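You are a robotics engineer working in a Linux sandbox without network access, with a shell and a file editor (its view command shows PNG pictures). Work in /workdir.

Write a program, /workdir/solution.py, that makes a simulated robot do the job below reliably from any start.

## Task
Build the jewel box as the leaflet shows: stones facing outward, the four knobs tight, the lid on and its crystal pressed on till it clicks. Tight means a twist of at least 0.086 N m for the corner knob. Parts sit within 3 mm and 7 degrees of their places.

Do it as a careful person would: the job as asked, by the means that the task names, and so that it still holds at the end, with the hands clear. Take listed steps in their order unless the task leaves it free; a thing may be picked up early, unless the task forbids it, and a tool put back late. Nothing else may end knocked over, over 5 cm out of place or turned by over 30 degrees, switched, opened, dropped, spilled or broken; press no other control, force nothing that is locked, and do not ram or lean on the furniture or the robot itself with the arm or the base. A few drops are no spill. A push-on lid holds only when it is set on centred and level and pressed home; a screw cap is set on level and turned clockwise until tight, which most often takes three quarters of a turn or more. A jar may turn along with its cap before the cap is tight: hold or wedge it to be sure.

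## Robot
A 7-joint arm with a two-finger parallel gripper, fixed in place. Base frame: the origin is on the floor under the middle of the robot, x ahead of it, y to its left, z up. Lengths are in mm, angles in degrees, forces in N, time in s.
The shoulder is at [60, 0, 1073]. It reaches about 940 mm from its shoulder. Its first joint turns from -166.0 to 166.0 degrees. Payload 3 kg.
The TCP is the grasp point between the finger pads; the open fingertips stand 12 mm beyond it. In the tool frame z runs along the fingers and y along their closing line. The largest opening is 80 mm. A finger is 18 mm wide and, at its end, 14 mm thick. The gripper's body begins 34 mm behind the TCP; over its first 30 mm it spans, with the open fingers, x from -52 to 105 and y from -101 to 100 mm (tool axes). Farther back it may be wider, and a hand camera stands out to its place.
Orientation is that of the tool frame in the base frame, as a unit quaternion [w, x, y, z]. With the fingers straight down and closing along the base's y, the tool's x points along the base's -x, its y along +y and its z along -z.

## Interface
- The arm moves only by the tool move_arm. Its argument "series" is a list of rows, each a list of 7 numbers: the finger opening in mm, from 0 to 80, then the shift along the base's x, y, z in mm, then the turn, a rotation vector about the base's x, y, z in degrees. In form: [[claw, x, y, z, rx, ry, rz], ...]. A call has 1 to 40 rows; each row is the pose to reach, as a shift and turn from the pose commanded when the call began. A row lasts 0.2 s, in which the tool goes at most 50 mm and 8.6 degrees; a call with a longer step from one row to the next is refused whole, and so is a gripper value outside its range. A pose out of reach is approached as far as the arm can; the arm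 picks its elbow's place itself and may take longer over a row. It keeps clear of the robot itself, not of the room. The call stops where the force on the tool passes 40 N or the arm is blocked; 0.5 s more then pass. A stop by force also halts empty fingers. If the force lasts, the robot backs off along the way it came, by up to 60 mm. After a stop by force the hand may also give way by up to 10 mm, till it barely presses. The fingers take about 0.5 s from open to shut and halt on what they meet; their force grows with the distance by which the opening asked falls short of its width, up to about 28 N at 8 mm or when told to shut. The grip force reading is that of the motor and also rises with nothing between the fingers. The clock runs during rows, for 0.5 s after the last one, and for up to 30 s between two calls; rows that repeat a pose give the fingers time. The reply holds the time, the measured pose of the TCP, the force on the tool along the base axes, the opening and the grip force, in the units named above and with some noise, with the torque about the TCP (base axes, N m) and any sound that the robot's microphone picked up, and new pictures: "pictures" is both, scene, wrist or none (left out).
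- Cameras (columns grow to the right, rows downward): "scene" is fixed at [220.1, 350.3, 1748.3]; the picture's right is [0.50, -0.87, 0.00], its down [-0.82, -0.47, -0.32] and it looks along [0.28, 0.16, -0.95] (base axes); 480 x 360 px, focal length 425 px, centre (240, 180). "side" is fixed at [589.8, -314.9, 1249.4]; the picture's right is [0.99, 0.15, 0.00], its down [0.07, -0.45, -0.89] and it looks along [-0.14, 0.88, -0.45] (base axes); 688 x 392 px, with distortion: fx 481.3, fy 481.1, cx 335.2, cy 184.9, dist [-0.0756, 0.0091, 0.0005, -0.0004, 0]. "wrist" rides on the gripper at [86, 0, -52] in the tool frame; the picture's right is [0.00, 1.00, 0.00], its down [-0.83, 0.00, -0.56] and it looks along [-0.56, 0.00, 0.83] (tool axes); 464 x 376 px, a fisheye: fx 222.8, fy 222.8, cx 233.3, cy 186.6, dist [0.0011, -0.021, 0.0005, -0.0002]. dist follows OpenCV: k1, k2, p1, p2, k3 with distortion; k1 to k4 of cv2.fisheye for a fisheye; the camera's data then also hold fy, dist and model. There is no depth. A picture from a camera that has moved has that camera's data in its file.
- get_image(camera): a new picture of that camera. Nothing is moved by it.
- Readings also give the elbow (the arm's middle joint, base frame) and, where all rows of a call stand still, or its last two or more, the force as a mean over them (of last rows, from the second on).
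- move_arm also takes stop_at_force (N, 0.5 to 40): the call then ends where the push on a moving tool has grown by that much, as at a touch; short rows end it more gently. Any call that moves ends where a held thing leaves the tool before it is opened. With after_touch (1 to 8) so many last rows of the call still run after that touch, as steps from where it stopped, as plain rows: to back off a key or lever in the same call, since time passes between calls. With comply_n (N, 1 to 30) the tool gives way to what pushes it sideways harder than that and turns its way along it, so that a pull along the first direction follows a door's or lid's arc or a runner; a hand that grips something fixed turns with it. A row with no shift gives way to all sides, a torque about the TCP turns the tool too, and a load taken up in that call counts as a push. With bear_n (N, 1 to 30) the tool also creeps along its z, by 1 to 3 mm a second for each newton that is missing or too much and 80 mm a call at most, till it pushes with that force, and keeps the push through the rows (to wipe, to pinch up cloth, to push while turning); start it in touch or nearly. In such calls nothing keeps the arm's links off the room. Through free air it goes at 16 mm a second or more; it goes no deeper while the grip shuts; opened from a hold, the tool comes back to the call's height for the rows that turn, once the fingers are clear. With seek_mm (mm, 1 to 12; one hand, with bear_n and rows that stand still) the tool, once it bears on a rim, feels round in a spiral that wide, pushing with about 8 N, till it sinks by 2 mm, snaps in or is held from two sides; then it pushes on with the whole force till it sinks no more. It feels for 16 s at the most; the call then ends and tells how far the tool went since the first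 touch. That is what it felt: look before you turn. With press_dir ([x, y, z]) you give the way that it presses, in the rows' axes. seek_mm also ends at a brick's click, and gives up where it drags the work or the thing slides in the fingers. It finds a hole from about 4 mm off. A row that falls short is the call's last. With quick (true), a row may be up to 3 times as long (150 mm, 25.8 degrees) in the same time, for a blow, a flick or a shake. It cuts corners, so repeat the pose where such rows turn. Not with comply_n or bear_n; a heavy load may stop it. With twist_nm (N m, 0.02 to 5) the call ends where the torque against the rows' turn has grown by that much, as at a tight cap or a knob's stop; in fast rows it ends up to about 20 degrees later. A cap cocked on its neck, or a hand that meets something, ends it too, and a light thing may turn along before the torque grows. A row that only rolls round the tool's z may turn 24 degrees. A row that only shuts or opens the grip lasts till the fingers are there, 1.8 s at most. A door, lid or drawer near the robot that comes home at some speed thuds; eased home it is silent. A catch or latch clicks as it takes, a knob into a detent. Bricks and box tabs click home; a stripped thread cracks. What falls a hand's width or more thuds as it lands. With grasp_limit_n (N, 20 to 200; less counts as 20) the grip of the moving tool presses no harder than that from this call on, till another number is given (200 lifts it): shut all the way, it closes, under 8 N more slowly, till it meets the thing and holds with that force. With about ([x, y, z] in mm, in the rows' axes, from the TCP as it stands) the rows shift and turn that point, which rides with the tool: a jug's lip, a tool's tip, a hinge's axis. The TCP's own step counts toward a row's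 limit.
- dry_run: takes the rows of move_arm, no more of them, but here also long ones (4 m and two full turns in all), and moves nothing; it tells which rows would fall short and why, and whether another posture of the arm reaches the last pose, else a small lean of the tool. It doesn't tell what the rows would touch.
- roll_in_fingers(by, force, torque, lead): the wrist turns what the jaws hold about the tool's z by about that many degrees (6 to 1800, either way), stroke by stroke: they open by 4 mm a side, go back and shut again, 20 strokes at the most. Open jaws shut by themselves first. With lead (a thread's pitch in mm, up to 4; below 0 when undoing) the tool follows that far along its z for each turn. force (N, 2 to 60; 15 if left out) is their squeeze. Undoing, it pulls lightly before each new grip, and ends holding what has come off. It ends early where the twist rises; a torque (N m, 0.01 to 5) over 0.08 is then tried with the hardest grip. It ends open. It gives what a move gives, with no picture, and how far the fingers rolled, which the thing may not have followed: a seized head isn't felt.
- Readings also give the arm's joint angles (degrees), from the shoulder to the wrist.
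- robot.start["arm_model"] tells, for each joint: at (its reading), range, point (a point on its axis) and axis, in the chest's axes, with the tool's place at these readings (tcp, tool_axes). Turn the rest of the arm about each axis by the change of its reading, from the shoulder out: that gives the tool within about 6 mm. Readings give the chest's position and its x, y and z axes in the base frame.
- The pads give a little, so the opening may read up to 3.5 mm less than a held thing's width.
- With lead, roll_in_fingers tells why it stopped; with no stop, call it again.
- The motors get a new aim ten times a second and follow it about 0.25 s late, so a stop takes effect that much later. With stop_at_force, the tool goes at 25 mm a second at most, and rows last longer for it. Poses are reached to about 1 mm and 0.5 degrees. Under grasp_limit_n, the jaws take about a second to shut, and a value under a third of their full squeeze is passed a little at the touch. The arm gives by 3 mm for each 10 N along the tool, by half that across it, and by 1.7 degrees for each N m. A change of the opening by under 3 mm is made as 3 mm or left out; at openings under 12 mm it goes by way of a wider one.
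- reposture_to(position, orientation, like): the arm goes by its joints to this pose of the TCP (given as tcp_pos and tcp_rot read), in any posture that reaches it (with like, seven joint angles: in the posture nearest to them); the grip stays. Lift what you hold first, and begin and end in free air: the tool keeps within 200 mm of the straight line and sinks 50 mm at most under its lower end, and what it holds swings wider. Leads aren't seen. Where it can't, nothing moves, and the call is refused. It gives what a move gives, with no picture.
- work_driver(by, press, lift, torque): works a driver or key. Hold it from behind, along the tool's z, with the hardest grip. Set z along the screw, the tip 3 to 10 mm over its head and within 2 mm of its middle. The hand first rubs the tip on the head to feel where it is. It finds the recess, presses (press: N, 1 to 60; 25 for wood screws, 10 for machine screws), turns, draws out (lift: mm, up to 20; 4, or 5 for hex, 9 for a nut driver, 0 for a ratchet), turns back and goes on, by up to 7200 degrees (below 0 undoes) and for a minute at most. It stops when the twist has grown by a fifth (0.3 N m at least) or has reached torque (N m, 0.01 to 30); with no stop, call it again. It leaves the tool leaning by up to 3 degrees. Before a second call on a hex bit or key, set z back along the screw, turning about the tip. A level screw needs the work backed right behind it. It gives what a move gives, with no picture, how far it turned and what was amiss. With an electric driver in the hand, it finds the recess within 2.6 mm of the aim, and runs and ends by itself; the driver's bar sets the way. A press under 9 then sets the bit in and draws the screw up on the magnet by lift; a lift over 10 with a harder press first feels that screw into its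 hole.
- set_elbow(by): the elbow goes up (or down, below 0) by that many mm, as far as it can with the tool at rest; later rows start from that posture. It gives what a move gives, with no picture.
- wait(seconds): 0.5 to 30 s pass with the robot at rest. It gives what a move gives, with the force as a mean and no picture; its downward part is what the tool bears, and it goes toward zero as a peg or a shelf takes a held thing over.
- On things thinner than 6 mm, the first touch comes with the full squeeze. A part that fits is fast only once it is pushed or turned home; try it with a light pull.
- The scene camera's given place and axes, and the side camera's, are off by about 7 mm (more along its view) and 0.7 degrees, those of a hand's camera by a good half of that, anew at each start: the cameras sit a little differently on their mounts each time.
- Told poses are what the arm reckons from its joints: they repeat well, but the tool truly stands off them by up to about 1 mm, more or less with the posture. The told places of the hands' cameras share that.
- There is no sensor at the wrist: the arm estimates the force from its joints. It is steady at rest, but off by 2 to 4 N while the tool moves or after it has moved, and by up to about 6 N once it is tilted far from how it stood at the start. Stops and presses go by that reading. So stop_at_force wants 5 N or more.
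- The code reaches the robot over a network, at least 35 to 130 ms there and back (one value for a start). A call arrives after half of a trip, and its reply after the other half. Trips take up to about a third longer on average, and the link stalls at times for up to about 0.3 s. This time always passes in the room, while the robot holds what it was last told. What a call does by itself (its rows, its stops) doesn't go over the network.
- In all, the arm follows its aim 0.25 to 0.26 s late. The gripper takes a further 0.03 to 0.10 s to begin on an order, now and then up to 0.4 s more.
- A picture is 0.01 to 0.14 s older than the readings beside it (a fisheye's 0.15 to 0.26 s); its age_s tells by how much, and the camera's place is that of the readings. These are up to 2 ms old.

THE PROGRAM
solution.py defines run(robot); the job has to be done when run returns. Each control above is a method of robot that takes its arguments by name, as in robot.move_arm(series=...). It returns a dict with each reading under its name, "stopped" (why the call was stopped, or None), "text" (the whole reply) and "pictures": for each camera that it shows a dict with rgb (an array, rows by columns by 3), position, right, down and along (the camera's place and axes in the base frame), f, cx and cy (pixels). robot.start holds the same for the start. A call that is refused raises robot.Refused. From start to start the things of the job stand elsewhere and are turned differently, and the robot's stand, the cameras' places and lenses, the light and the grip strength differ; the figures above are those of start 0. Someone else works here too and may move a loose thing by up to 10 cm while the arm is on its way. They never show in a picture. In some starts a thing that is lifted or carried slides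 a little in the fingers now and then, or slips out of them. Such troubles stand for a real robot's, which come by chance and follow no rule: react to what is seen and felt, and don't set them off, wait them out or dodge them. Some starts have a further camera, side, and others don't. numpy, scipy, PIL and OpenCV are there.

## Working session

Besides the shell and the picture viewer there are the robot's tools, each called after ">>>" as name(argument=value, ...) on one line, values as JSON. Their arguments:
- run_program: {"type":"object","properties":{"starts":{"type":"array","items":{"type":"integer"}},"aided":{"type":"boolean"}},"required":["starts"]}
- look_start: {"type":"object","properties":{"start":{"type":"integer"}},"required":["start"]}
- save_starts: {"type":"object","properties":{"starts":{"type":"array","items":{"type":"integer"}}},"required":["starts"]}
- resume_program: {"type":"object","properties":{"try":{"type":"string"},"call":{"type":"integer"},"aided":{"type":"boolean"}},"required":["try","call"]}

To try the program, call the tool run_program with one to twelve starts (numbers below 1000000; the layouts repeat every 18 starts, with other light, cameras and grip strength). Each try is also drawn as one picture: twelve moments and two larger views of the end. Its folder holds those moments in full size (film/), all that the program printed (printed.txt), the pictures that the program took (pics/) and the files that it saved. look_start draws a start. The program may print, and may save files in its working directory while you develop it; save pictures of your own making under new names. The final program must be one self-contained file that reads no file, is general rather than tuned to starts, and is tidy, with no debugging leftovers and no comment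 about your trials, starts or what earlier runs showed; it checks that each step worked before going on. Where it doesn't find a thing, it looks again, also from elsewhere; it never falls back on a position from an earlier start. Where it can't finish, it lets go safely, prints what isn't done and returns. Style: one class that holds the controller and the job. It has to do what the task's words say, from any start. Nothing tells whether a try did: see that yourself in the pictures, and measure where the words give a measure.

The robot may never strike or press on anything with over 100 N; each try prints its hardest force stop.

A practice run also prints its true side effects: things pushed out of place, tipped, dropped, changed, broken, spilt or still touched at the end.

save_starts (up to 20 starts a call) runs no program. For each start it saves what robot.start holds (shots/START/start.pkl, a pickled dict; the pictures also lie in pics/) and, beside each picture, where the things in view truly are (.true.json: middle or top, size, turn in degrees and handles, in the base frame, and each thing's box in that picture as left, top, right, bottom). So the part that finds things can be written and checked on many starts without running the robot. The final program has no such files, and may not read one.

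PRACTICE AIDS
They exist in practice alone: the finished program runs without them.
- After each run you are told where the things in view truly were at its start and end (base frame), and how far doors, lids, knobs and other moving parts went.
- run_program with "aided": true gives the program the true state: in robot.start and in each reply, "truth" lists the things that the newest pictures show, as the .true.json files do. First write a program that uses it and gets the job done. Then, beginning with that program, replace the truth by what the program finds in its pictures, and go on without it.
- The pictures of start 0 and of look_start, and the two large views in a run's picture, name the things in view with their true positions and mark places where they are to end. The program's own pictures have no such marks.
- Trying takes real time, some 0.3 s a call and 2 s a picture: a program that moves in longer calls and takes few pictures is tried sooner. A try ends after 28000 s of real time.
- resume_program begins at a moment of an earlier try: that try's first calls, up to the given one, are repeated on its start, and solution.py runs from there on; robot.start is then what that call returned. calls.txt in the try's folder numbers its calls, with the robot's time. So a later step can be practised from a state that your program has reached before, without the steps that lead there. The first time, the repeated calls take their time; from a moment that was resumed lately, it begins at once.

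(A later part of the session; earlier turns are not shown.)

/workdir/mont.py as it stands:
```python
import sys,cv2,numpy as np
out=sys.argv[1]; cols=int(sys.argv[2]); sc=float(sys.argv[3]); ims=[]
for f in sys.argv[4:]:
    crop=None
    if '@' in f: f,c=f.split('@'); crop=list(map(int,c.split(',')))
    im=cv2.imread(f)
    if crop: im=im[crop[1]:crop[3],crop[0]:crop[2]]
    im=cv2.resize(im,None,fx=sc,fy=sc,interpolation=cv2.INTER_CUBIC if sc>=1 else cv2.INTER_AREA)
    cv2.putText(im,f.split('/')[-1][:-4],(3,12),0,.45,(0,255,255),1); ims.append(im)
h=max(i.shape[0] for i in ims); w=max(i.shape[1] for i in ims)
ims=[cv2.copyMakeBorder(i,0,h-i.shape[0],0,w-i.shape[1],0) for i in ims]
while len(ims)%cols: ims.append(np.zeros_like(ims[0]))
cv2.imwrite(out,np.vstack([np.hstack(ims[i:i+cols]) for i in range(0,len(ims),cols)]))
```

```bash
cd /workdir; cat runs/006_start1/printed.txt
```

```text
s [0.2 0.  0. ] err [-0.6  0.2  0.1] rot [ 0.  -0.1 -0.1] F [-0.3, -0.4, -2.8] 5.0
s [0.2 0.  0. ] err [ 0.2 -0.7  0.3] rot [ 0.  -0.1 -0.1] F [-0.8, -0.6, -2.9] 5.8
s [0.2 0.  0. ] err [ 0.  -0.6  0.3] rot [ 0.  -0.1 -0.1] F [-0.7, -0.6, -2.9] 6.5
s [0.2 0.  0. ] err [-0.2 -0.6  0.3] rot [ 0.  -0.1 -0.1] F [-0.7, -0.6, -2.9] 7.3
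s [0.2 0.  0. ] err [-0.4 -0.6  0.3] rot [ 0.  -0.1 -0.1] F [-0.7, -0.6, -2.9] 8.2
s [0.2 0.  0. ] err [-0.6 -0.6  0.3] rot [ 0.  -0.1 -0.1] F [-0.7, -0.6, -2.8] 8.9
s [0.2 0.  0. ] err [ 0.2 -0.2  0.2] rot [ 0.   0.  -0.1] F [-0.7, -0.6, -2.2] 9.7
s [0.2 0.  0. ] err [ 0.  -0.2  0.4] rot [ 0.  -0.1 -0.1] F [-0.7, -0.7, -2.3] 10.5
s [0.2 0.  0. ] err [-0.2 -0.1  0.4] rot [ 0.  -0.1 -0.1] F [-0.7, -0.6, -2.2] 11.3
s [0.2 0.  0. ] err [-0.4 -0.1  0.3] rot [ 0.  -0.1 -0.1] F [-0.7, -0.6, -2.2] 12.1
s [0.2 0.  0. ] err [-0.6 -0.1  0.3] rot [ 0.  -0.1 -0.1] F [-0.7, -0.6, -2.2] 12.9
s [0.2 0.  0. ] err [-0.8 -0.2  0.3] rot [ 0.  -0.1 -0.1] F [-0.7, -0.6, -2.2] 13.7
s [0.  0.5 0. ] err [ 0.3 -0.3  0.2] rot [ 0.  -0.1 -0.1] F [-0.9, -0.5, -2.2] 14.5
s [0.  0.5 0. ] err [-0.3  0.2  0.3] rot [ 0.  -0.1 -0.1] F [-0.9, -0.8, -2.4] 15.3
s [0.  0.5 0. ] err [-0.3 -0.4  0.2] rot [ 0.  -0.1 -0.1] F [-0.9, -0.8, -2.4] 16.1
s [0.  0.5 0. ] err [-0.4  0.2  0.3] rot [ 0.  -0.1 -0.1] F [-0.5, -0.9, -2.6] 16.9
s [0.  0.5 0. ] err [-0.4 -0.3  0.3] rot [ 0.  -0.1 -0.1] F [-0.6, -0.9, -2.5] 17.7
s [0.  0.5 0. ] err [0.2 0.4 0.1] rot [ 0.   0.  -0.1] F [-0.8, -0.8, -2.9] 18.5
sh [ 0.  -0.5  0. ] err [-0.3  0.1 -0.1] rot [ 0.  -0.1 -0.1] F [-0.2, -0.9, -2.4] 19.9
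sh [ 0.  -0.5  0. ] err [-0.2 -0.3  0.2] rot [ 0.  -0.1 -0.1] F [-0.3, -0.6, -2.5] 21.3
sh [ 0.  -0.5  0. ] err [-0.2  0.2  0.1] rot [ 0.  -0.1 -0.1] F [-0.2, -0.5, -2.4] 22.7
sh [ 0.  -0.5  0. ] err [ 0.6 -0.3  0. ] rot [ 0.  -0.1 -0.1] F [-0.3, -0.3, -2.2] 24.1
sh [ 0.  -0.5  0. ] err [-0.6 -0.1 -0.1] rot [ 0.  -0.1 -0.1] F [0.0, -0.1, -2.2] 25.5
sh [ 0.  -0.5  0. ] err [-0.6  0.4 -0.2] rot [ 0.  -0.1 -0.1] F [0.0, -0.1, -2.2] 26.9
up [ 4.1 -6.9 15. ] err [-0.6  0.1 -0.3] rot [ 0.  -0.1  0. ] F [-0.2, 0.5, -1.5] 27.7
  dn [  0.   0. -15.] err [-0.4  0.1  0.2] rot [ 0.  -0.1 -0.1] F [0.1, 0.6, -0.1] 29.3
    still [0. 0. 0.] err [-0.4  0.   0.3] rot [ 0.  -0.1 -0.1] F [0.1, 0.6, -0.1] 30.1
    wait [-0.4  0.   0.2]
up [-13.8 -14.5  15. ] err [-0.3 -0.5 -0.5] rot [ 0.  -0.1 -0.2] F [-1.1, 0.8, -1.1] 33.5
  dn [  0.   0. -15.] err [-0.4  0.2 -0.1] rot [ 0.  -0.1 -0.1] F [-0.5, -0.4, -1.3] 35.1
    still [0. 0. 0.] err [-0.4  0.2  0. ] rot [ 0.  -0.1 -0.1] F [-0.5, -0.4, -1.2] 35.9
    wait [-0.4  0.2  0. ]
up [ 9.4 12.4 15. ] err [ 0.2 -0.1  0.5] rot [ 0.   0.  -0.1] F [-0.6, -0.3, -1.2] 39.4
  dn [  0.   0. -15.] err [-0.1 -0.3  0. ] rot [ 0.   0.  -0.1] F [-0.1, -0.1, -0.5] 41.0
    still [0. 0. 0.] err [-0.  -0.2  0.3] rot [ 0.  -0.1 -0.1] F [-0.2, -0.1, -0.5] 41.8
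    wait [-0.  -0.2  0.3]
up [ 3.2  6.9 15. ] err [-0.1 -0.4 -0.2] rot [ 0.   0.  -0.1] F [-1.5, 0.2, -1.6] 45.1
  dn [  0.   0. -15.] err [-0.   0.4  0. ] rot [ 0.   0.  -0.1] F [-0.7, 0.1, -0.9] 46.8
    still [0. 0. 0.] err [-0.1  0.4  0.3] rot [ 0.  -0.1 -0.1] F [-0.7, 0.1, -0.9] 47.5
    wait [-0.1  0.4  0.2]
up [ 1.3 13.1 15. ] err [-0.1  0.3 -0.3] rot [ 0.   0.  -0.1] F [-0.8, -0.6, -1.3] 50.9
  dn [  0.   0. -15.] err [-0.5 -0.4 -0.1] rot [ 0.   0.  -0.1] F [-0.6, -0.4, -0.5] 52.5
    still [0. 0. 0.] err [-0.4 -0.4  0.1] rot [ 0.  -0.1 -0.1] F [-0.5, -0.3, -0.6] 53.3
    wait [-0.5 -0.4  0. ]
up [  9.5 -14.9  15. ] err [-0.6 -0.2 -0.3] rot [ 0.1  0.  -0.1] F [-1.5, 0.4, -1.6] 56.7
  dn [  0.   0. -15.] err [-0.3 -0.3  0. ] rot [ 0.   0.  -0.1] F [-1.4, -0.6, -0.3] 58.3
    still [0. 0. 0.] err [-0.2 -0.2  0.3] rot [ 0.  -0.1 -0.1] F [-1.3, -0.6, -0.3] 59.1
    wait [-0.2 -0.2  0.2]
z [ 0.  0. -1.] err [-0.4 -0.5  0.2] rot [ 0.  -0.1 -0.1] F [-1.2, -0.6, -0.3] 62.5
z [ 0.  0. -1.] err [-0.3 -0.6  0.1] rot [ 0.  -0.1 -0.1] F [-0.9, -0.3, -0.1] 63.3
z [ 0.  0. -1.] err [-0.4 -0.6  0.1] rot [ 0.  -0.1 -0.1] F [-1.0, 0.2, -0.4] 64.1
z [ 0.  0. -1.] err [-0.4 -0.5  0.4] rot [ 0.  -0.1 -0.1] F [-1.1, 0.1, -0.5] 64.9
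z [ 0.  0. -1.] err [-0.5 -0.6  0.1] rot [ 0.  -0.1 -0.1] F [-1.4, 0.2, -0.6] 65.7
z [ 0.  0. -1.] err [-0.5 -0.5  0. ] rot [ 0.  -0.1 -0.1] F [-1.5, 0.3, -0.9] 66.5
z [ 0.  0. -1.] err [-0.4 -0.5 -0.1] rot [ 0.  -0.1 -0.1] F [-1.4, 0.1, -0.9] 67.3
z [ 0.  0. -1.] err [-0.3 -0.7 -0.2] rot [ 0.  -0.1 -0.1] F [-1.4, 0.3, -0.7] 68.1
zf [ 0.  0. -6.] err [-0.5 -0.7  0.1] rot [ 0.   0.  -0.1] F [-1.1, 0.5, -1.1] 69.3
zf [ 0.  0. -6.] err [-0.2 -0.3  0. ] rot [ 0.  -0.1 -0.1] F [-0.7, -0.3, -1.2] 70.5
zf [ 0.  0. -6.] err [-0.1 -0.2  0.3] rot [ 0.  -0.1 -0.1] F [-0.2, -0.1, -1.9] 71.7
zf [ 0.  0. -6.] err [-0.2 -0.2 -0.1] rot [ 0.   0.  -0.1] F [-0.1, 0.2, -1.7] 72.9
zc [ 0.  0. -6.] err [-0.1 -0.2  0.3] rot [ 0.  -0.1 -0.1] F [-0.3, 0.9, -1.6] 74.0
zc [ 0.  0. -6.] err [-0.   0.1  0.6] rot [ 0.  -0.1 -0.1] F [0.0, 0.4, -0.3] 75.2
zc [ 0.  0. -6.] err [ 0.1 -0.3 -0.1] rot [ 0.   0.  -0.1] F [-0.4, 1.2, -1.0] 76.4
zc [ 0.  0. -6.] err [ 0.3 -0.2  0.5] rot [ 0.  -0.1 -0.1] F [-0.2, 1.2, -0.5] 77.6
```

```bash
cd /workdir
python3 mont.py v/a.png 6 0.58 $(for i in $(seq 0 17); do echo shots/$i/pics/000_wrist.png; done)
```

```text
(no output)
```

View /workdir/v/a.png

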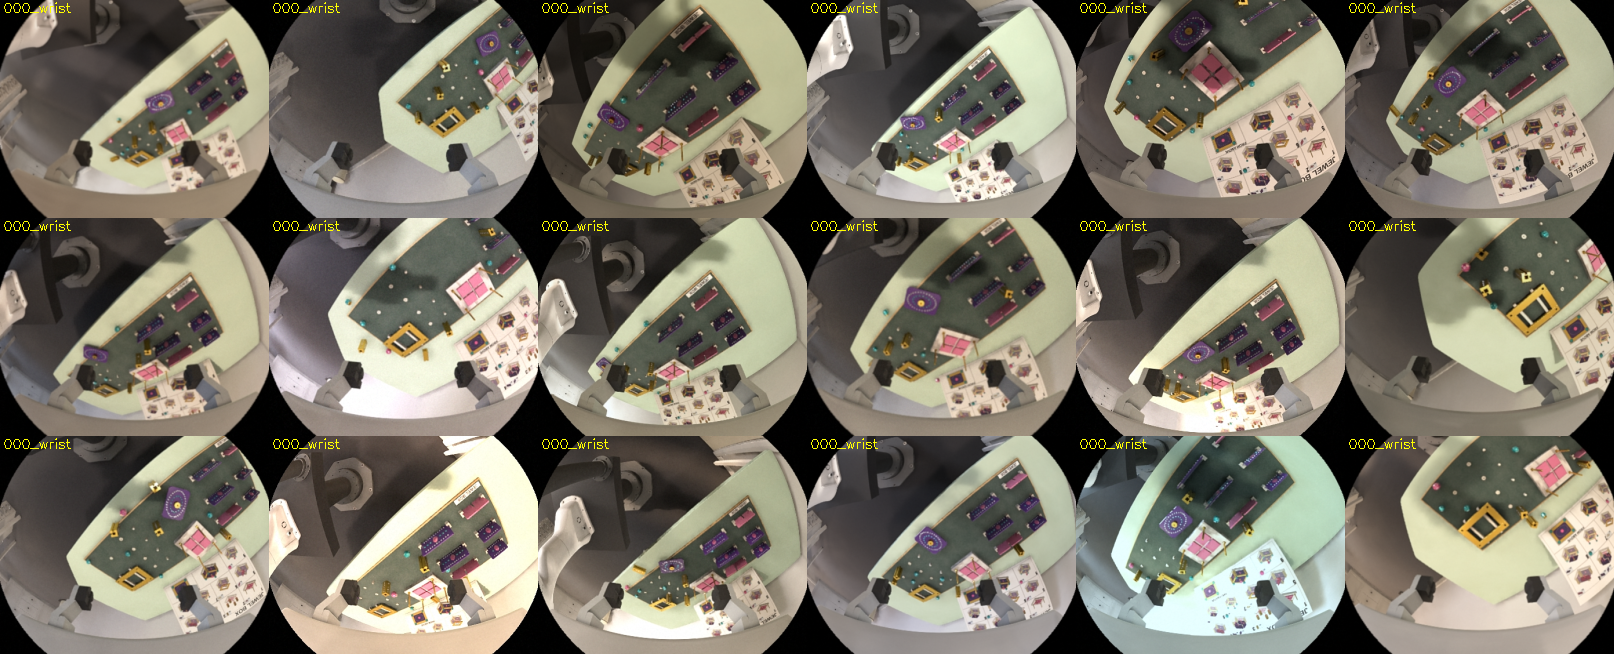

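```bash
mkdir -p /workdir/src; cd /workdir; cat > src/a_geom.py <<'E'
"""Builds the jewel box: posts, panels, dividers, frame, knobs, lid and crystal, in the leaflet's order.

Lengths are in mm and angles in degrees. A pose is a 4 x 4 matrix. Every part has a shape whose origin is the
middle of its foot; parts are found by colour and then measured by fitting that shape to the wrist pictures.
"""
import itertools
from types import SimpleNamespace as Record

import cv2
import numpy as np
from scipy import ndimage
from scipy.spatial import ConvexHull
from scipy.spatial.transform import Rotation

X, Y, Z = np.eye(3)


# ---------------------------------------------------------------- poses

def unit(v):
    v = np.asarray(v, float)
    return v / np.maximum(np.linalg.norm(v, axis=-1, keepdims=True), 1e-9)


def pose(position=(0, 0, 0), axes=None):
    T = np.eye(4)
    T[:3, 3] = position
    if axes is not None:
        T[:3, :3] = axes
    return T


def shift(x=0.0, y=0.0, z=0.0):
    return pose((x, y, z))


def turn(axis, degrees):
    return pose(axes=Rotation.from_rotvec(np.asarray(axis, float) * degrees, degrees=True).as_matrix())


def inverse(T):
    return pose(-T[:3, :3].T @ T[:3, 3], T[:3, :3].T)


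def apply(T, points):
    return np.asarray(points, float) @ T[:3, :3].T + T[:3, 3]


def rotvec(T):
    return Rotation.from_matrix(T[:3, :3]).as_rotvec(degrees=True)


def nudged(T, step):
    """The pose shifted by step[:3] and turned about its own origin by step[3:], both in the outer axes."""
    return pose(T[:3, 3] + step[:3], turn(step[3:], 1)[:3, :3] @ T[:3, :3])


def difference(T, U):
    """The step for which nudged(U, step) is T."""
    return np.r_[T[:3, 3] - U[:3, 3], rotvec(T @ inverse(U))]


def distance(T, U):
    return float(np.linalg.norm(T[:3, 3] - U[:3, 3]))


def angle_between(a, b):
    return float(np.degrees(np.arccos(np.clip(unit(a) @ unit(b), -1, 1))))


def bearing(v):
    return float(np.degrees(np.arctan2(v[1], v[0])))


def wrap(degrees, period=360):
    return (degrees + period / 2) % period - period / 2


def flat(x, y, z, yaw):
    return shift(x, y, z) @ turn(Z, yaw)


def aligned(T, axis, direction):
    """The pose after the least turn about its origin that lays its own axis along the direction."""
    now = T[:3, :3] @ axis
    pivot = np.cross(now, direction)
    if np.linalg.norm(pivot) < 1e-6:
        pivot = np.cross(now, [0.3, 0.5, 0.8])
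    return nudged(T, np.r_[0, 0, 0, unit(pivot) * angle_between(now, direction)])


def tool_pose(position, heading, pitch=0.0):
    """Fingers down and the camera looking toward the heading; a positive pitch lifts the camera."""
    return shift(*position) @ turn(Z, heading) @ turn(Y, pitch + 180)
E
cat > src/b_shapes.py <<'E'


# ---------------------------------------------------------------- shapes

def corners(x, y, z):
    """Corners of a box; each argument is a (low, high) range or a width about zero."""
    spans = [s if isinstance(s, tuple) else (-s / 2, s / 2) for s in (x, y, z)]
    return np.array(list(itertools.product(*spans)), float)


def lathe(profile, sides=16, at=(0, 0)):
    angles = np.arange(sides) * 2 * np.pi / sides
    return np.array([(at[0] + r * np.cos(a), at[1] + r * np.sin(a), z) for r, z in profile for a in angles])


def rectangle(x, y, at=(0, 0)):
    return np.array([(-x, -y), (x, -y), (x, y), (-x, y)]) / 2 + at


def solid(points, colour, outlined=True):
    """A convex body with its face planes and, for each edge, the two ends and the two face normals."""
    hull = ConvexHull(points)
    edges = []
    for i, neighbours in enumerate(hull.neighbors):
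        for k, j in enumerate(neighbours):
            a, b = hull.equations[i, :3], hull.equations[j, :3]
            if i < j and a @ b < 0.9999:
                edges.append([*points[np.delete(hull.simplices[i], k)], a, b])
    return Record(points=points[hull.vertices], planes=np.unique(hull.equations.round(5), axis=0),
                  edges=np.array(edges), colour=colour, outlined=outlined)


def rim(polygon, z, up=1, hole=False):
    """Edges round a flat face at height z (up is -1 for an underside), or round a hole in it."""
    edges = []
    for a, b in zip(polygon, np.roll(polygon, -1, axis=0)):
        wall = unit([b[1] - a[1], a[0] - b[0], 0]) * (-1 if hole else 1)
        edges.append([(*a, z), (*b, z), Z * up, wall])
    return np.array(edges, float)


def shape(solids, lines=(), step=2.5):
    """Bodies, plus points along their edges and along further (edges, colour) lines, for fitting."""
    samples, colours = [], []
    for edges, colour in [(s.edges, s.colour) for s in solids if s.outlined] + list(lines):
        for a, b, n1, n2 in edges:
            count = max(1, round(np.linalg.norm(b - a) / step))
            for t in (np.arange(count) + 0.5) / count:
                samples.append([a + (b - a) * t, unit(b - a), n1, n2])
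                colours.append(colour)
    samples = np.array(samples).reshape(-1, 4, 3)
    points = np.vstack([s.points for s in solids])
    low, high = points.min(0), points.max(0)
    skin = [a + (b - a) * t for s in solids for a, b, _, _ in s.edges
            for t in np.linspace(0, 1, 2 + int(np.linalg.norm(b - a) / 5))]
    return Record(solids=solids, at=samples[:, 0], along=samples[:, 1], n1=samples[:, 2], n2=samples[:, 3],
                  colours=np.array(colours, int), points=points, middle=(low + high) / 2, size=high - low,
                  radius=np.linalg.norm(high - low) / 2, skin=np.unique(np.round(skin, 1), axis=0))


def depth_inside(body, points):
    """How far each point lies inside a convex body; below zero outside."""
    return -(points @ body.planes[:, :3].T + body.planes[:, 3]).max(1)


def blocks(body, points, eye):
    """Which of the sight lines from the points to the eye pass through the body."""
    start = points @ body.planes[:, :3].T + body.planes[:, 3] + 0.15
    rate = (body.planes[:, :3] @ eye + body.planes[:, 3] + 0.15) - start
    rate = np.where(np.abs(rate) < 1e-9, 1e-9, rate)
    cross = -start / rate
    enter = np.where(rate < 0, cross, 0).max(1)
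    leave = np.where(rate > 0, cross, 1).min(1)
    return enter < leave


GOLD, TEAL, PINK, PURPLE, WHITE, FELT, WOOD = range(7)
RODS = [(56, 41), (-56, 41), (-56, -41), (56, -41)]
FLOOR, ROD_TOP, POST_HEIGHT, FRAME_HEIGHT = 12.0, 86.0, 56.0, 6.0
FRAME_TOP = FLOOR + POST_HEIGHT + FRAME_HEIGHT


def frame_shape():
    bars = [corners(132, (y - 9.75, y + 9.75), (0, 6)) for y in (-41.25, 41.25)]
    bars += [corners((x - 9.75, x + 9.75), 102, (0, 6)) for x in (-56.25, 56.25)]
    holes = [lathe([(3.5, 0)], 8, at)[:, :2] for at in RODS]
    lines = []
    for z, up in ((6, 1), (0, -1)):
        lines += [rim(rectangle(132, 102), z, up), rim(rectangle(93, 63), z, up, True)]
    lines += [rim(hole, 6, 1, True) for hole in holes]
    return shape([solid(bar, GOLD, False) for bar in bars], [(line, GOLD) for line in lines], 3.5)


def base_shape(pad=(47, 32), gap=4.5, high=3, floor=FLOOR):
    bodies = [solid(corners(142, 112, (0, floor)), WHITE)]
    for x, y in RODS:
        span = [tuple(sorted(np.sign(c) * np.array([gap / 2, p]))) for c, p in zip((x, y), pad)]
        bodies.append(solid(corners(*span, (floor, floor + high)), PINK))
        bodies.append(solid(lathe([(2.5, floor + 8), (2.5, ROD_TOP - 1), (1.5, ROD_TOP)], 8, (x, y)), GOLD))
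    return shape(bodies, step=4)
E
cat > src/c_vision.py <<'E'


# ---------------------------------------------------------------- pictures

def ramp(value, low, high):
    return np.clip((value - low) / (high - low), 0, 1)


def colour_maps(rgb):
    """How much each pixel of a white-balanced picture looks like each material, from 0 to 1."""
    hue, sat, val = cv2.split(cv2.cvtColor(cv2.GaussianBlur(rgb, (0, 0), 0.7), cv2.COLOR_RGB2HSV))

    def near(centre, width, fade):
        return ramp(np.abs(wrap(hue - centre)), width + fade, width)

    lit = ramp(val, 0.03, 0.07)
    return np.dstack([
        near(45, 13, 10) * ramp(sat, 0.36, 0.55) * lit,
        near(180, 22, 15) * ramp(sat, 0.25, 0.45) * lit,
        near(335, 20, 12) * ramp(sat, 0.18, 0.35) * lit,
        near(272, 28, 15) * ramp(sat, 0.15, 0.32) * lit,
        ramp(sat, 0.3, 0.18) * ramp(val, 0.25, 0.45),
        near(130, 45, 25) * ramp(sat, 0.04, 0.09) * ramp(sat, 0.45, 0.3) * ramp(val, 0.6, 0.45),
        near(32, 15, 15) * ramp(sat, 0.15, 0.3) * lit]).astype(np.float32)


def make_view(picture, gains=(1, 1, 1)):
    axes = np.column_stack([picture[k] for k in ("right", "down", "along")])
    raw = np.asarray(picture["rgb"], np.float32) / 255
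    rgb = np.clip(raw * np.float32(gains), 0, 1.5)
    return Record(told=pose(picture["position"], Rotation.from_matrix(axes).as_matrix()), eye=None, raw=raw,
                  rgb=cv2.GaussianBlur(rgb, (0, 0), 0.6), maps=colour_maps(rgb), size=raw.shape[1::-1],
                  focal=np.array([picture["f"], picture.get("fy", picture["f"])]),
                  centre=np.array([picture["cx"], picture["cy"]]), model=picture.get("model"),
                  dist=picture.get("dist"), hand=[])


def project(view, points):
    local = (points - view.eye[:3, 3]) @ view.eye[:3, :3]
    off = np.maximum(np.hypot(local[..., 0], local[..., 1]), 1e-9)
    if view.model == "fisheye":
        theta = np.minimum(np.arctan2(off, local[..., 2]), 1.6)
        radius = theta * np.polyval([*view.dist[::-1], 1], theta ** 2)
    else:
        radius = off / np.maximum(local[..., 2], 1e-3)
    return local[..., :2] * (radius / off)[..., None] * view.focal + view.centre


def in_picture(view, pixels, border=4):
    inside = (pixels > border).all(-1) & (pixels < np.array(view.size) - 1 - border).all(-1)
    if view.model == "fisheye":
        inside &= np.linalg.norm(pixels - view.centre, axis=-1) < 228 - border
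    return inside


def sample(image, pixels):
    flat_pixels = np.clip(pixels, -9, 9999).reshape(-1, 2).astype(np.float32)
    count = len(flat_pixels)
    grid = np.resize(flat_pixels, (count // 1024 + 1, 1024, 2))
    values = cv2.remap(image, grid, None, cv2.INTER_LINEAR, borderMode=cv2.BORDER_REPLICATE)
    return values.reshape(-1, *image.shape[2:])[:count].reshape(*pixels.shape[:-1], *image.shape[2:])


def hidden(view, points, things):
    """Which points are covered by the hand or by one of the things."""
    eye = view.eye[:3, 3]
    covered = np.zeros(len(points), bool)
    sight = points - eye
    length = np.linalg.norm(sight, axis=1)
    for thing in [*things, *view.hand]:
        to_thing = apply(thing.pose, thing.shape.middle) - eye
        nearest = np.clip(sight @ to_thing / length ** 2, 0, 1)[:, None] * sight
        close = np.flatnonzero(~covered & (np.linalg.norm(nearest - to_thing, axis=1) < thing.shape.radius))
        if len(close):
            back = inverse(thing.pose)
            local, local_eye = apply(back, points[close]), apply(back, eye)
            for body in thing.shape.solids:
                covered[close] |= blocks(body, local, local_eye)
    return covered


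def visible_edges(view, thing, others):
    """The shape's edge points that this view should show, with the outward direction in the picture."""
    form, axes = thing.shape, thing.pose[:3, :3]
    at, n1, n2 = apply(thing.pose, form.at), form.n1 @ axes.T, form.n2 @ axes.T
    to_eye = unit(view.eye[:3, 3] - at)
    face1, face2 = (n1 * to_eye).sum(1), (n2 * to_eye).sum(1)
    outline = (face1 > 0) != (face2 > 0)
    crease = (np.minimum(face1, face2) > 0.15) & ((n1 * n2).sum(1) < 0.5)
    keep = np.flatnonzero((outline | crease) & in_picture(view, project(view, at)))
    keep = keep[~hidden(view, at[keep], [thing, *others])]
    at = at[keep]
    pixels = project(view, at)
    slopes = np.stack([project(view, at + 0.1 * e) - pixels for e in (X, Y, Z)], -1) * 10
    tangent = np.einsum("nij,nj->ni", slopes, form.along[keep] @ axes.T)
    normal = unit(tangent[:, ::-1] * [1, -1])
    slope = np.einsum("ni,nij->nj", normal, slopes)
    sign = np.where((slope * (n1 + n2)[keep]).sum(1) < 0, -1, 1)[:, None]
    return Record(at=at, pixels=pixels, normal=normal * sign, slope=slope * sign, outline=outline[keep],
                  colours=form.colours[keep])


def find_edges(view, edges, reach):
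    """For each expected edge point: how many pixels further out the picture shows it, and how clearly."""
    steps = np.arange(-reach - 3, reach + 3.01, 0.5)
    line = edges.pixels[:, None] + edges.normal[:, None] * steps[:, None]
    rgb = sample(view.rgb, line)
    change = np.linalg.norm(rgb[:, 7:-3] - rgb[:, 3:-7], axis=2)
    own = np.zeros(line.shape[:2], np.float32)
    for colour in np.unique(edges.colours):
        rows = edges.colours == colour
        own[rows] = sample(np.ascontiguousarray(view.maps[..., colour]), line[rows])
    inner, outer = own[:, :-10], own[:, 10:]
    contrast = change / (change + 0.3 * np.linalg.norm(rgb[:, 5:-5], axis=2) + 0.03)
    fitting = np.where(edges.outline[:, None], (0.15 + inner) * (1.3 - outer), 0.1 + 0.6 * np.minimum(inner, outer))
    offsets = steps[6:-6]
    peak = (change[:, 1:-1] >= change[:, :-2]) & (change[:, 1:-1] >= change[:, 2:])
    score = (contrast * fitting)[:, 1:-1] * peak
    best = (score * np.exp(-0.5 * (offsets / reach) ** 2)).argmax(1)
    rows = np.arange(len(best))
    a, b, c = (change[rows, best + k] for k in range(3))
    fine = np.clip(0.25 * (a - c) / np.minimum(a - 2 * b + c, -1e-6), -0.25, 0.25)
    return offsets[best] + fine, np.minimum(score[rows, best] / 0.4, 1)


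def edge_equations(view, thing, others, reach):
    """Edge points, the pixels that each moves per mm, the misses in pixels and their weights."""
    edges = visible_edges(view, thing, others)
    if not len(edges.at):
        return edges.at, edges.slope, np.zeros(0), np.zeros(0)
    miss, clarity = find_edges(view, edges, reach)
    return edges.at, edges.slope, miss, clarity / (1 + (miss / (0.35 * reach)) ** 2)


def motion_rows(at, slope, centre):
    return np.hstack([slope, np.radians(np.cross(at - centre, slope))])


def fit(thing, views, others=(), freedom=(20, 20, 20, 20, 20, 20), reaches=(6, 4, 3, 2, 2, 2)):
    """Moves the thing's pose onto the edges in the views. Returns the share of its edges that were found.

    freedom is how far the pose may be expected to go along and about the outer axes.
    """
    first = thing.pose
    prior = np.diag(1 / np.square(freedom))
    quality = 0.0
    for reach in reaches:
        normal, right = prior.copy(), -prior @ difference(thing.pose, first)
        found = total = 0
        for view in views:
            at, slope, miss, weight = edge_equations(view, thing, others, reach)
            rows = motion_rows(at, slope, thing.pose[:3, 3])
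            normal += rows.T @ (rows * weight[:, None])
            right += rows.T @ (weight * miss)
            found, total = found + weight.sum(), total + len(weight)
        thing.pose = nudged(thing.pose, np.linalg.solve(normal, right))
        quality = found / max(total, 15 * len(views))
    return quality


def fit_mount(mount, things, views, others=(), reaches=(8, 6, 4, 3, 2, 2, 2, 2)):
    """Fits the camera's true place on its told one, together with things that stand level in all views."""
    size = 6 + 6 * len(things)
    prior = np.diag(1 / np.square([4, 4, 6, 0.6, 0.6, 0.6] + [30, 30, 30, 0.02, 0.02, 30] * len(things)))
    for reach in reaches:
        normal, right = prior.copy(), np.zeros(size)
        right[:6] = -prior[:6, :6] @ difference(mount, np.eye(4))
        for view in views:
            view.eye = view.told @ mount
            for k, thing in enumerate(things):
                rest = [t for t in (*things, *others) if t is not thing]
                at, slope, miss, weight = edge_equations(view, thing, rest, reach)
                rows = np.zeros((len(at), size))
                rows[:, :6] = -motion_rows(at, slope, view.eye[:3, 3]) @ np.kron(np.eye(2), view.told[:3, :3])
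                rows[:, 6 + 6 * k:12 + 6 * k] = motion_rows(at, slope, thing.pose[:3, 3])
                normal += rows.T @ (rows * weight[:, None])
                right += rows.T @ (weight * miss)
        step = np.linalg.solve(normal, right)
        mount = nudged(mount, step[:6])
        for k, thing in enumerate(things):
            thing.pose = nudged(thing.pose, step[6 + 6 * k:12 + 6 * k])
    for view in views:
        view.eye = view.told @ mount
    return mount
E
cat > dev.py <<'E'
import glob,pickle,sys,os
for f in sorted(glob.glob('/workdir/src/*.py')): exec(compile(open(f).read(),f,'exec'))
np.set_printoptions(precision=2,suppress=True,linewidth=150)
def draw(view,things,sc=3,crop=None,res=True,label=''):
    im=cv2.resize((np.clip(view.rgb,0,1)*255).astype(np.uint8)[:,:,::-1],None,fx=sc,fy=sc,interpolation=cv2.INTER_CUBIC)
    for t in things:
        e=visible_edges(view,t,[o for o in things if o is not t])
        for p,o in zip(e.pixels,e.outline):
            cv2.circle(im,tuple(int(round(c*16)) for c in (p+.5)*sc-.5),12,(0,255,0) if o else (255,255,0),-1,cv2.LINE_AA,4)
    if crop is not None:
        c,r=crop; c=project(view,np.array(c,float)) if len(c)==3 else np.array(c)
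        im=cv2.getRectSubPix(im,(int(2*r*sc),int(2*r*sc)),tuple(map(float,np.clip(c,0,np.array(view.size)-1)*sc)))
    cv2.putText(im,label,(3,12),0,.45,(0,255,255),1)
    return im
def grid(ims,cols,out='/workdir/v/a.png'):
    h=max(i.shape[0] for i in ims); w=max(i.shape[1] for i in ims)
    ims=[cv2.copyMakeBorder(i,0,h-i.shape[0],0,w-i.shape[1],0) for i in ims]
    while len(ims)%cols: ims.append(np.zeros_like(ims[0]))
    cv2.imwrite(out,np.vstack([np.hstack(ims[i:i+cols]) for i in range(0,len(ims),cols)]))
def ortho(view,T,xr,yr,z,sc):
    xs=np.arange(xr[0],xr[1],1/sc); ys=np.arange(yr[1],yr[0],-1/sc)
    P=np.stack([*np.meshgrid(xs,ys),np.full((len(ys),len(xs)),z)],-1)
    return (np.clip(sample(view.rgb,project(view,apply(T,P))),0,1)*255).astype(np.uint8)[:,:,::-1].copy()
def show(T): return np.r_[T[:3,3],bearing(T[:3,0]),angle_between(T[:3,2],Z)]
E
cat > t1.py <<'E'
from dev import *
L={l['name']:l for l in pickle.load(open('runs/005_start0/log.pkl','rb'))}
im=L['sv2']['pic']['rgb']; hand=np.median(im[350:370,150:320].reshape(-1,3),0); print(hand)
g=hand.mean()/hand
V={n:make_view(l['pic'],g) for n,l in L.items() if l['cam']=='wrist'}
for v in V.values(): v.eye=v.told
fr=Record(shape=frame_shape(),pose=flat(726,378,760,-44))
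ba=Record(shape=base_shape(),pose=flat(531,544,748,-145))
fv=[V[n] for n in V if n in('frame-30','frame46','frame136','frame200','mid','sv0','sv1')]
m=fit_mount(np.eye(4),[fr],fv,reaches=(10,8,8,6,4,3,2,2,2)); print(difference(m,np.eye(4)),show(fr.pose))
for v in V.values(): v.eye=v.told@m
for n in ['frame-30','frame46','frame136','frame200','mid','sv0','sv1','sv2']:
    t=Record(shape=fr.shape,pose=fr.pose); q=fit(t,[V[n]],freedom=(9,9,.01,.01,.01,9)); print(n,round(q,2),show(t.pose))
grid([draw(V[n],[fr],2.4,((726,378,763),110)) for n in ['frame-30','frame46','frame136']]+[draw(V[n],[ba],2.4,((531,544,770),110)) for n in ['cal45_0','cal165_4','calp135_25']],3)
pickle.dump(m,open('m0.pkl','wb'))
E
python3 t1.py
```

```text
[156. 143. 129.]
[-0.46 -1.39  1.72  0.13 -0.36  0.17] [726.1  378.61 752.13 -44.41   0.12]
frame-30 0.48 [726.11 378.35 752.13 -44.29   0.13]
frame46 0.52 [725.57 378.39 752.13 -44.61   0.12]
frame136 0.62 [725.96 378.9  752.13 -44.29   0.12]
frame200 0.62 [726.25 378.51 752.13 -44.58   0.13]
mid 0.38 [726.21 379.2  752.13 -44.33   0.13]
sv0 0.47 [726.99 378.96 752.13 -44.36   0.12]
sv1 0.54 [726.24 378.54 752.13 -44.34   0.12]
sv2 0.46 [724.51 380.75 752.13 -44.44   0.13]
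```

View /workdir/v/a.png

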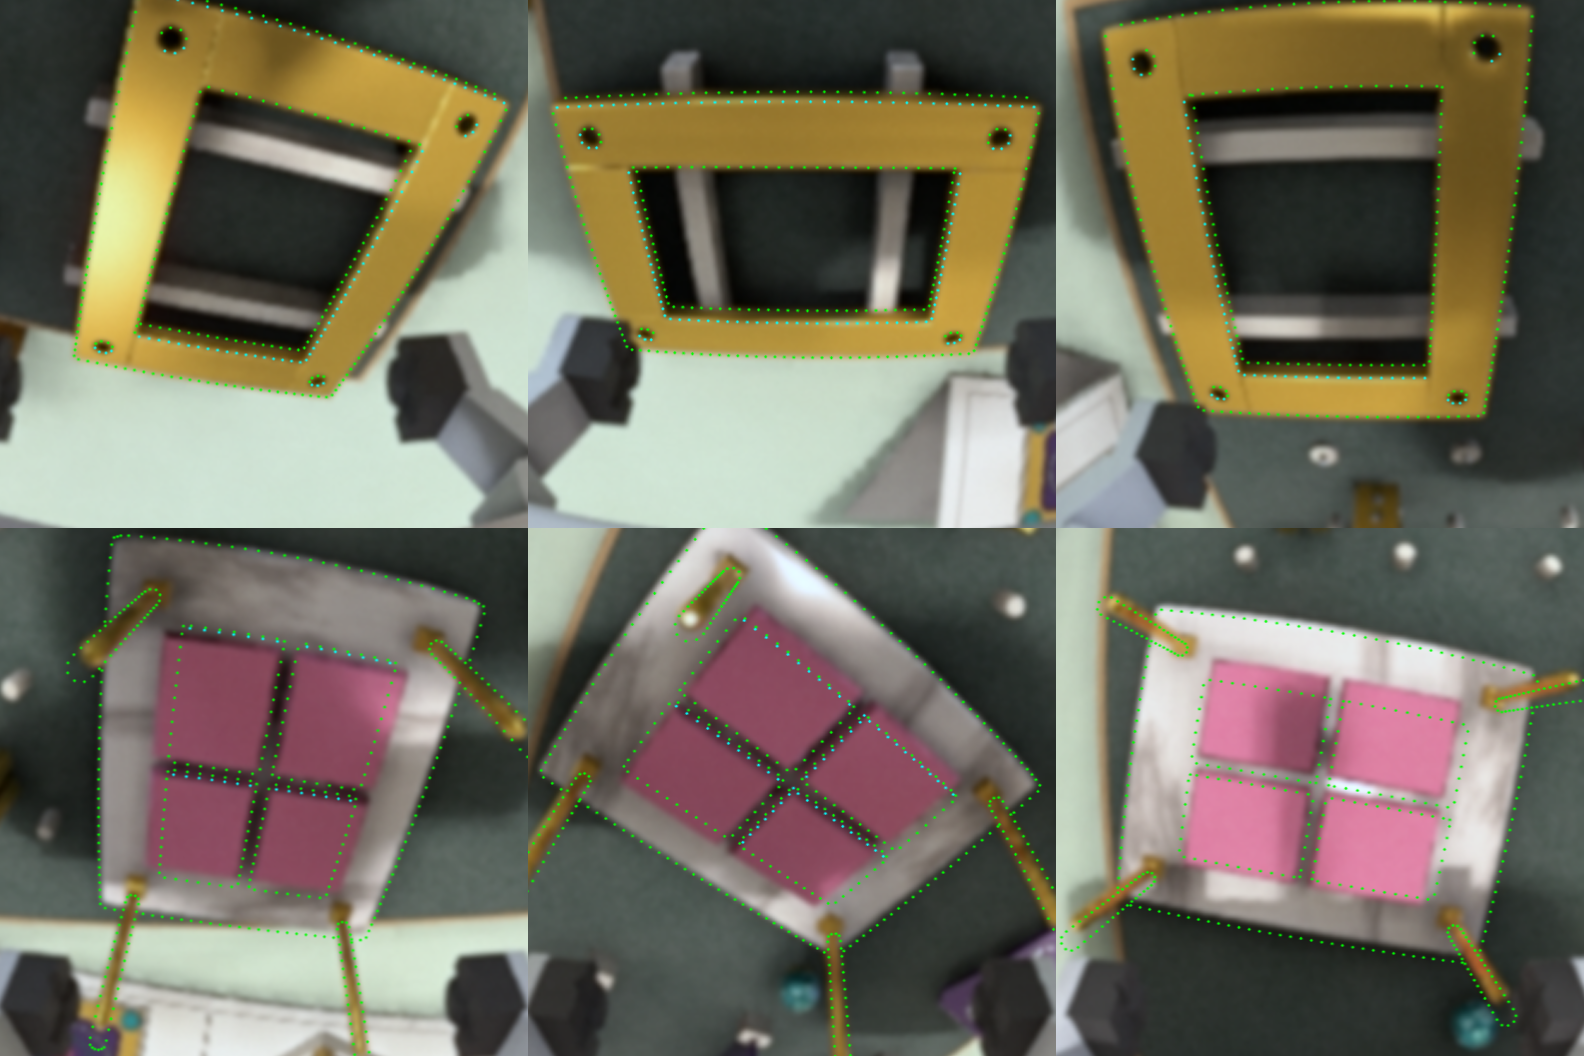

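```bash
cd /workdir; cat >> dev.py <<'E'
def tune(builder,params,T,views,others=(),free=(9,9,.01,.01,.01,9),steps=(1,.5,.25,.12),reach=3):
    params=dict(params); th=Record(shape=builder(**params),pose=T)
    def score(p):
        t=Record(shape=builder(**p),pose=th.pose); w=np.concatenate([edge_equations(v,t,others,reach)[3] for v in views]); return w.mean()
    for st in steps:
        fit(th,views,others,free,(4,3,2,2)); best=score(params)
        for k in params:
            for sg in (1,-1):
                for _ in range(8):
                    p=dict(params); p[k]+=sg*st; s=score(p)
                    if s>best: best,params=s,p
                    else: break
        th.shape=builder(**params)
    print({k:round(v,2) for k,v in params.items()},round(best,3),show(th.pose)); return th
E
cat > t2.py <<'E'
from dev import *
L={l['name']:l for l in pickle.load(open('runs/005_start0/log.pkl','rb'))}
g=np.array([156,143,129.]); g=g.mean()/g
V={n:make_view(l['pic'],g) for n,l in L.items() if l['cam']=='wrist'}
m=pickle.load(open('m0.pkl','rb')); m=shift(*(V['frame46'].told[:3,:3].T@[0,0,7.87]))@m; print(difference(m,np.eye(4))); pickle.dump(m,open('m0z.pkl','wb'))
for v in V.values(): v.eye=v.told@m
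def b(px,py,gap,high,floor,top,r,lx,ly):
    bodies = [solid(corners(lx,ly, (0, floor)), WHITE)]
    for x, y in RODS:
        span = [tuple(sorted(np.sign(c) * np.array([gap / 2, p]))) for c, p in zip((x, y), (px,py))]
        bodies.append(solid(corners(*span, (floor, floor + high)), PINK))
        bodies.append(solid(lathe([(r, floor + 8), (r, top - 1), (r-1, top)], 8, (x, y)), GOLD))
    return shape(bodies, step=4)
names=[n for n in V if n.startswith('cal')]+['rod']
ba=tune(b,dict(px=45,py=34,gap=4.5,high=4,floor=12,top=86,r=2.5,lx=142,ly=112),flat(531,544,748,-145),[V[n] for n in names])
for n in names+['mid','sv2','sv5']:
    t=Record(shape=ba.shape,pose=ba.pose); q=fit(t,[V[n]],freedom=(9,9,9,.01,.01,9)); print(n,round(q,2),show(t.pose))
M=flat(726.1,378.6,0,-44.4)
o1=ortho(V['sv2'],M,(-680,120),(-240,110),748,2); 
def gridlines(o,x0,y1,sc,st=50):
    for x in range(-1000,1000,st):
        u=int((x-x0)*sc); cv2.line(o,(u,0),(u,8),(0,255,255)); cv2.putText(o,str(x),(u+2,18),0,.35,(0,255,255))
        u=int((y1-x)*sc); cv2.line(o,(0,u),(8,u),(0,255,255)); cv2.putText(o,str(x),(8,u+4),0,.35,(0,255,255))
    return o
top=np.hstack([draw(V[n],[ba],2.4,((531,544,770),110)) for n in ['cal45_0','cal165_4','rod']])
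grid([top,gridlines(o1,-680,110,2)],1)
E
python3 t2.py
```

```text
[-0.45  3.04 -4.79  0.13 -0.36  0.17]
{'px': 43.76, 'py': 37.5, 'gap': 6.0, 'high': 5.87, 'floor': 16.25, 'top': 86, 'r': 2.38, 'lx': 142.0, 'ly': 112.5} 0.6 [ 531.57  544.39  748.01 -144.97    0.02]
cal45_0 0.62 [ 531.23  544.02  748.01 -144.9     0.02]
cal-15_1 0.59 [ 530.93  544.33  747.92 -144.69    0.02]
cal45_2 0.64 [ 531.56  544.23  748.77 -145.02    0.02]
cal105_3 0.53 [ 531.7   544.56  748.97 -144.98    0.02]
cal165_4 0.57 [ 531.55  544.93  749.17 -144.98    0.02]
cal225_5 0.61 [ 531.63  544.72  748.6  -145.      0.02]
calp135_25 0.66 [ 530.87  544.87  748.16 -144.77    0.02]
calp135_-20 0.56 [ 532.26  544.06  748.09 -144.9     0.02]
calp45_-25 0.55 [ 531.69  544.16  747.15 -145.09    0.02]
calp45_0 0.59 [ 531.9   544.22  748.15 -144.88    0.02]
rod 0.52 [ 531.66  544.1   748.25 -144.87    0.02]
mid 0.46 [ 532.13  544.29  748.2  -144.95    0.02]
sv2 0.53 [ 531.31  545.32  748.53 -145.05    0.02]
sv5 0.68 [ 531.26  544.04  747.61 -144.81    0.02]
```

View /workdir/v/a.png

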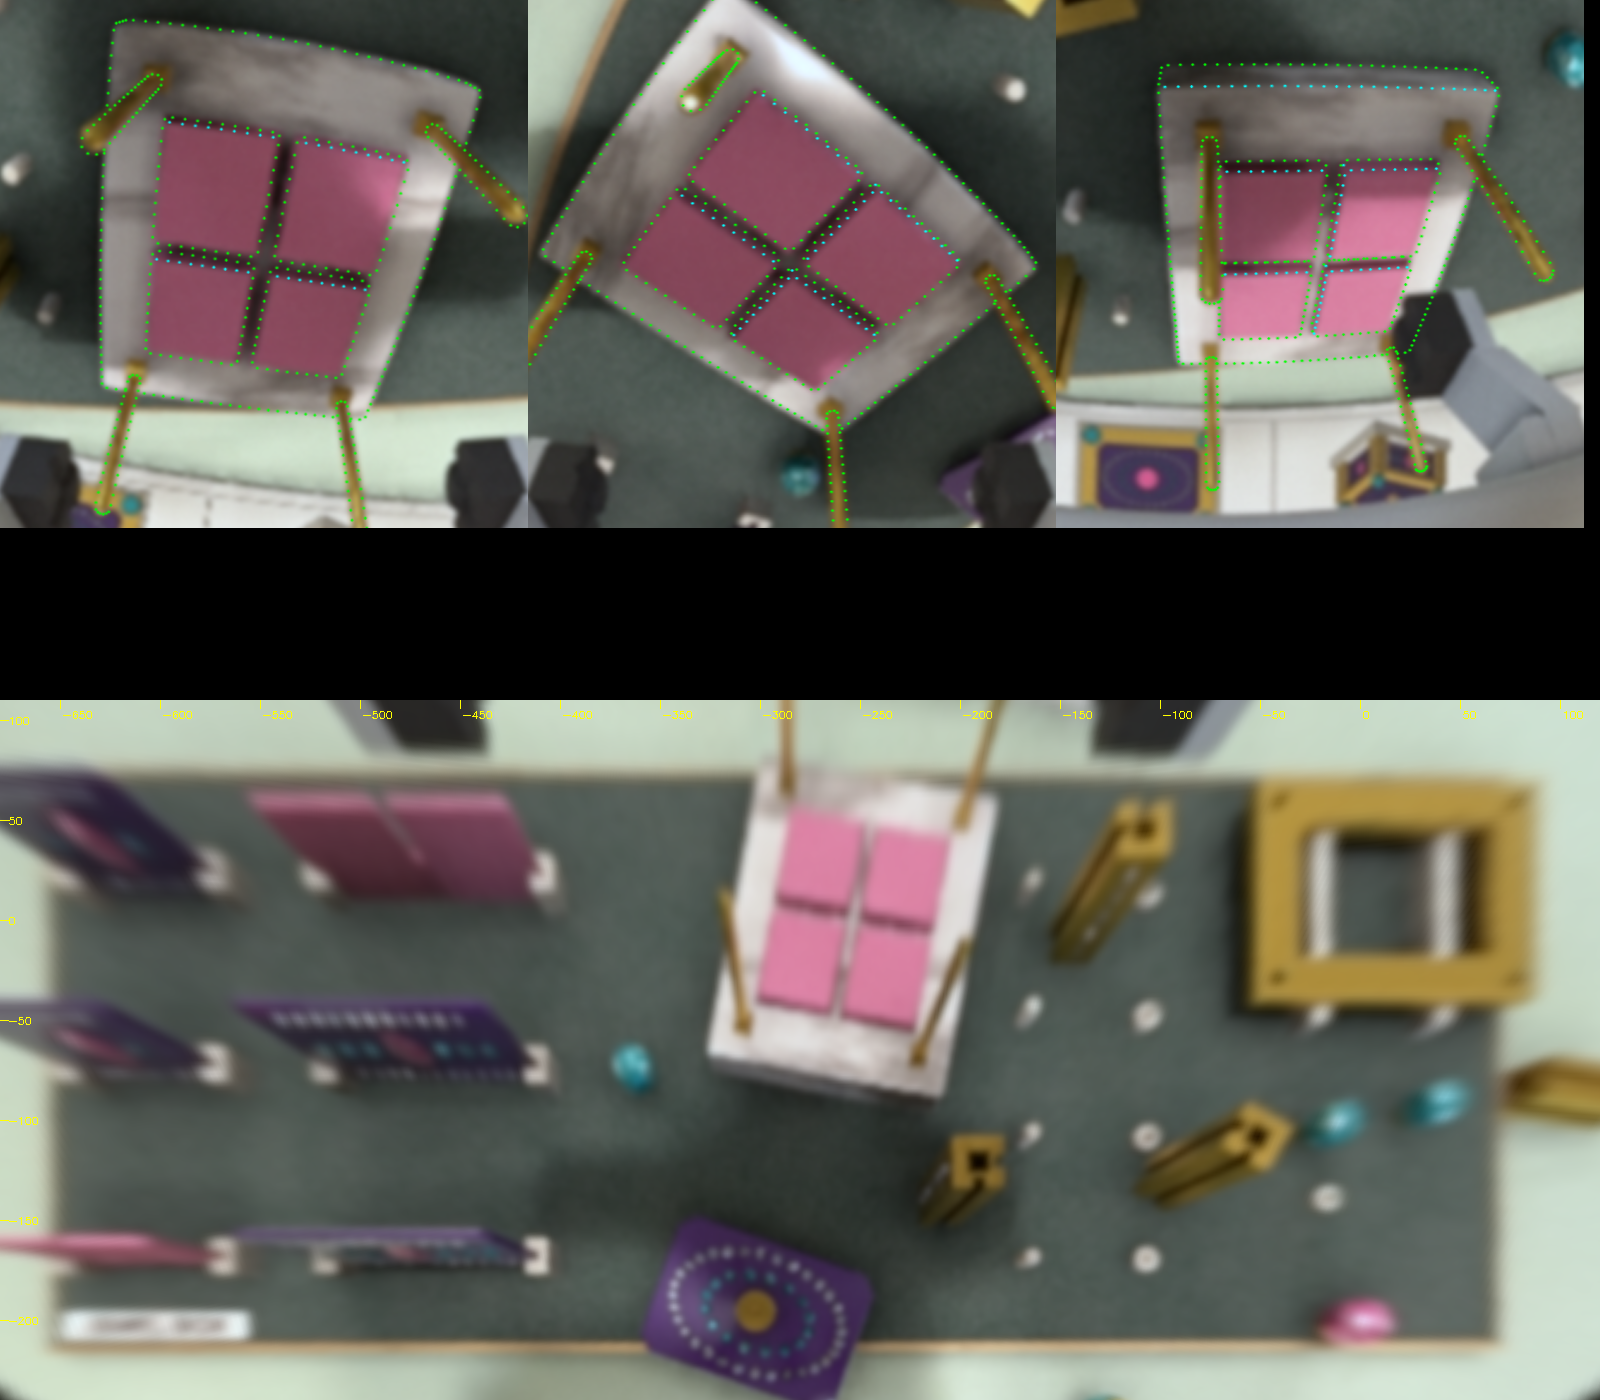

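```bash
cd /workdir
cat > t3.py <<'E'
from dev import *
L={l['name']:l for l in pickle.load(open('runs/004_start0/log.pkl','rb'))}
ims=[]
for n in ['knob_a','crystal_a','lid_f']:
    im=L[n]['pic']['rgb'][:,:,::-1]; c=cv2.resize(im[85:285,240:440],None,fx=2.6,fy=2.6,interpolation=cv2.INTER_CUBIC)
    for k in range(0,200,10): cv2.line(c,(0,int(k*2.6)),(6 if k%50 else 14,int(k*2.6)),(0,255,255)); cv2.line(c,(int(k*2.6),0),(int(k*2.6),6 if k%50 else 14),(0,255,255))
    ims.append(c)
L={l['name']:l for l in pickle.load(open('runs/005_start0/log.pkl','rb'))}
m=pickle.load(open('m0z.pkl','rb'))
for n,c in [('frame46',(135,265)),('lid_pre',(180,265)),('frame136',(330,265))]:
    v=make_view(L[n]['pic']); v.eye=v.told@m; q=L[n]['q']; T=pose(L[n]['p'],Rotation.from_quat([*q[1:],q[0]]).as_matrix()); o=L[n]['opening']/2
    th=[Record(pose=T,shape=shape([solid(corners(18,tuple(sorted((s*o,s*(o+9)))),(-8,10.5)),FELT),solid(corners(18,tuple(sorted((s*(o+9),s*(o+14)))),(-8,10.5)),FELT)],step=1.5)) for s in (1,-1)]
    ims.append(draw(v,th,5,(c,52)))
    print(difference(inverse(T)@v.told,shift(86.3,0,-52)@pose(axes=np.array([[0,1,0],[-.8265,0,-.563],[-.563,0,.8265]]).T)))
grid(ims,3)
E
python3 t3.py
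```

```text
[ 0.65  0.01 -0.07 -0.    0.04  0.08]
[ 0.34 -0.13 -0.03 -0.07 -0.04 -0.02]
[ 0.01  0.45 -0.11  0.08  0.1   0.02]
```

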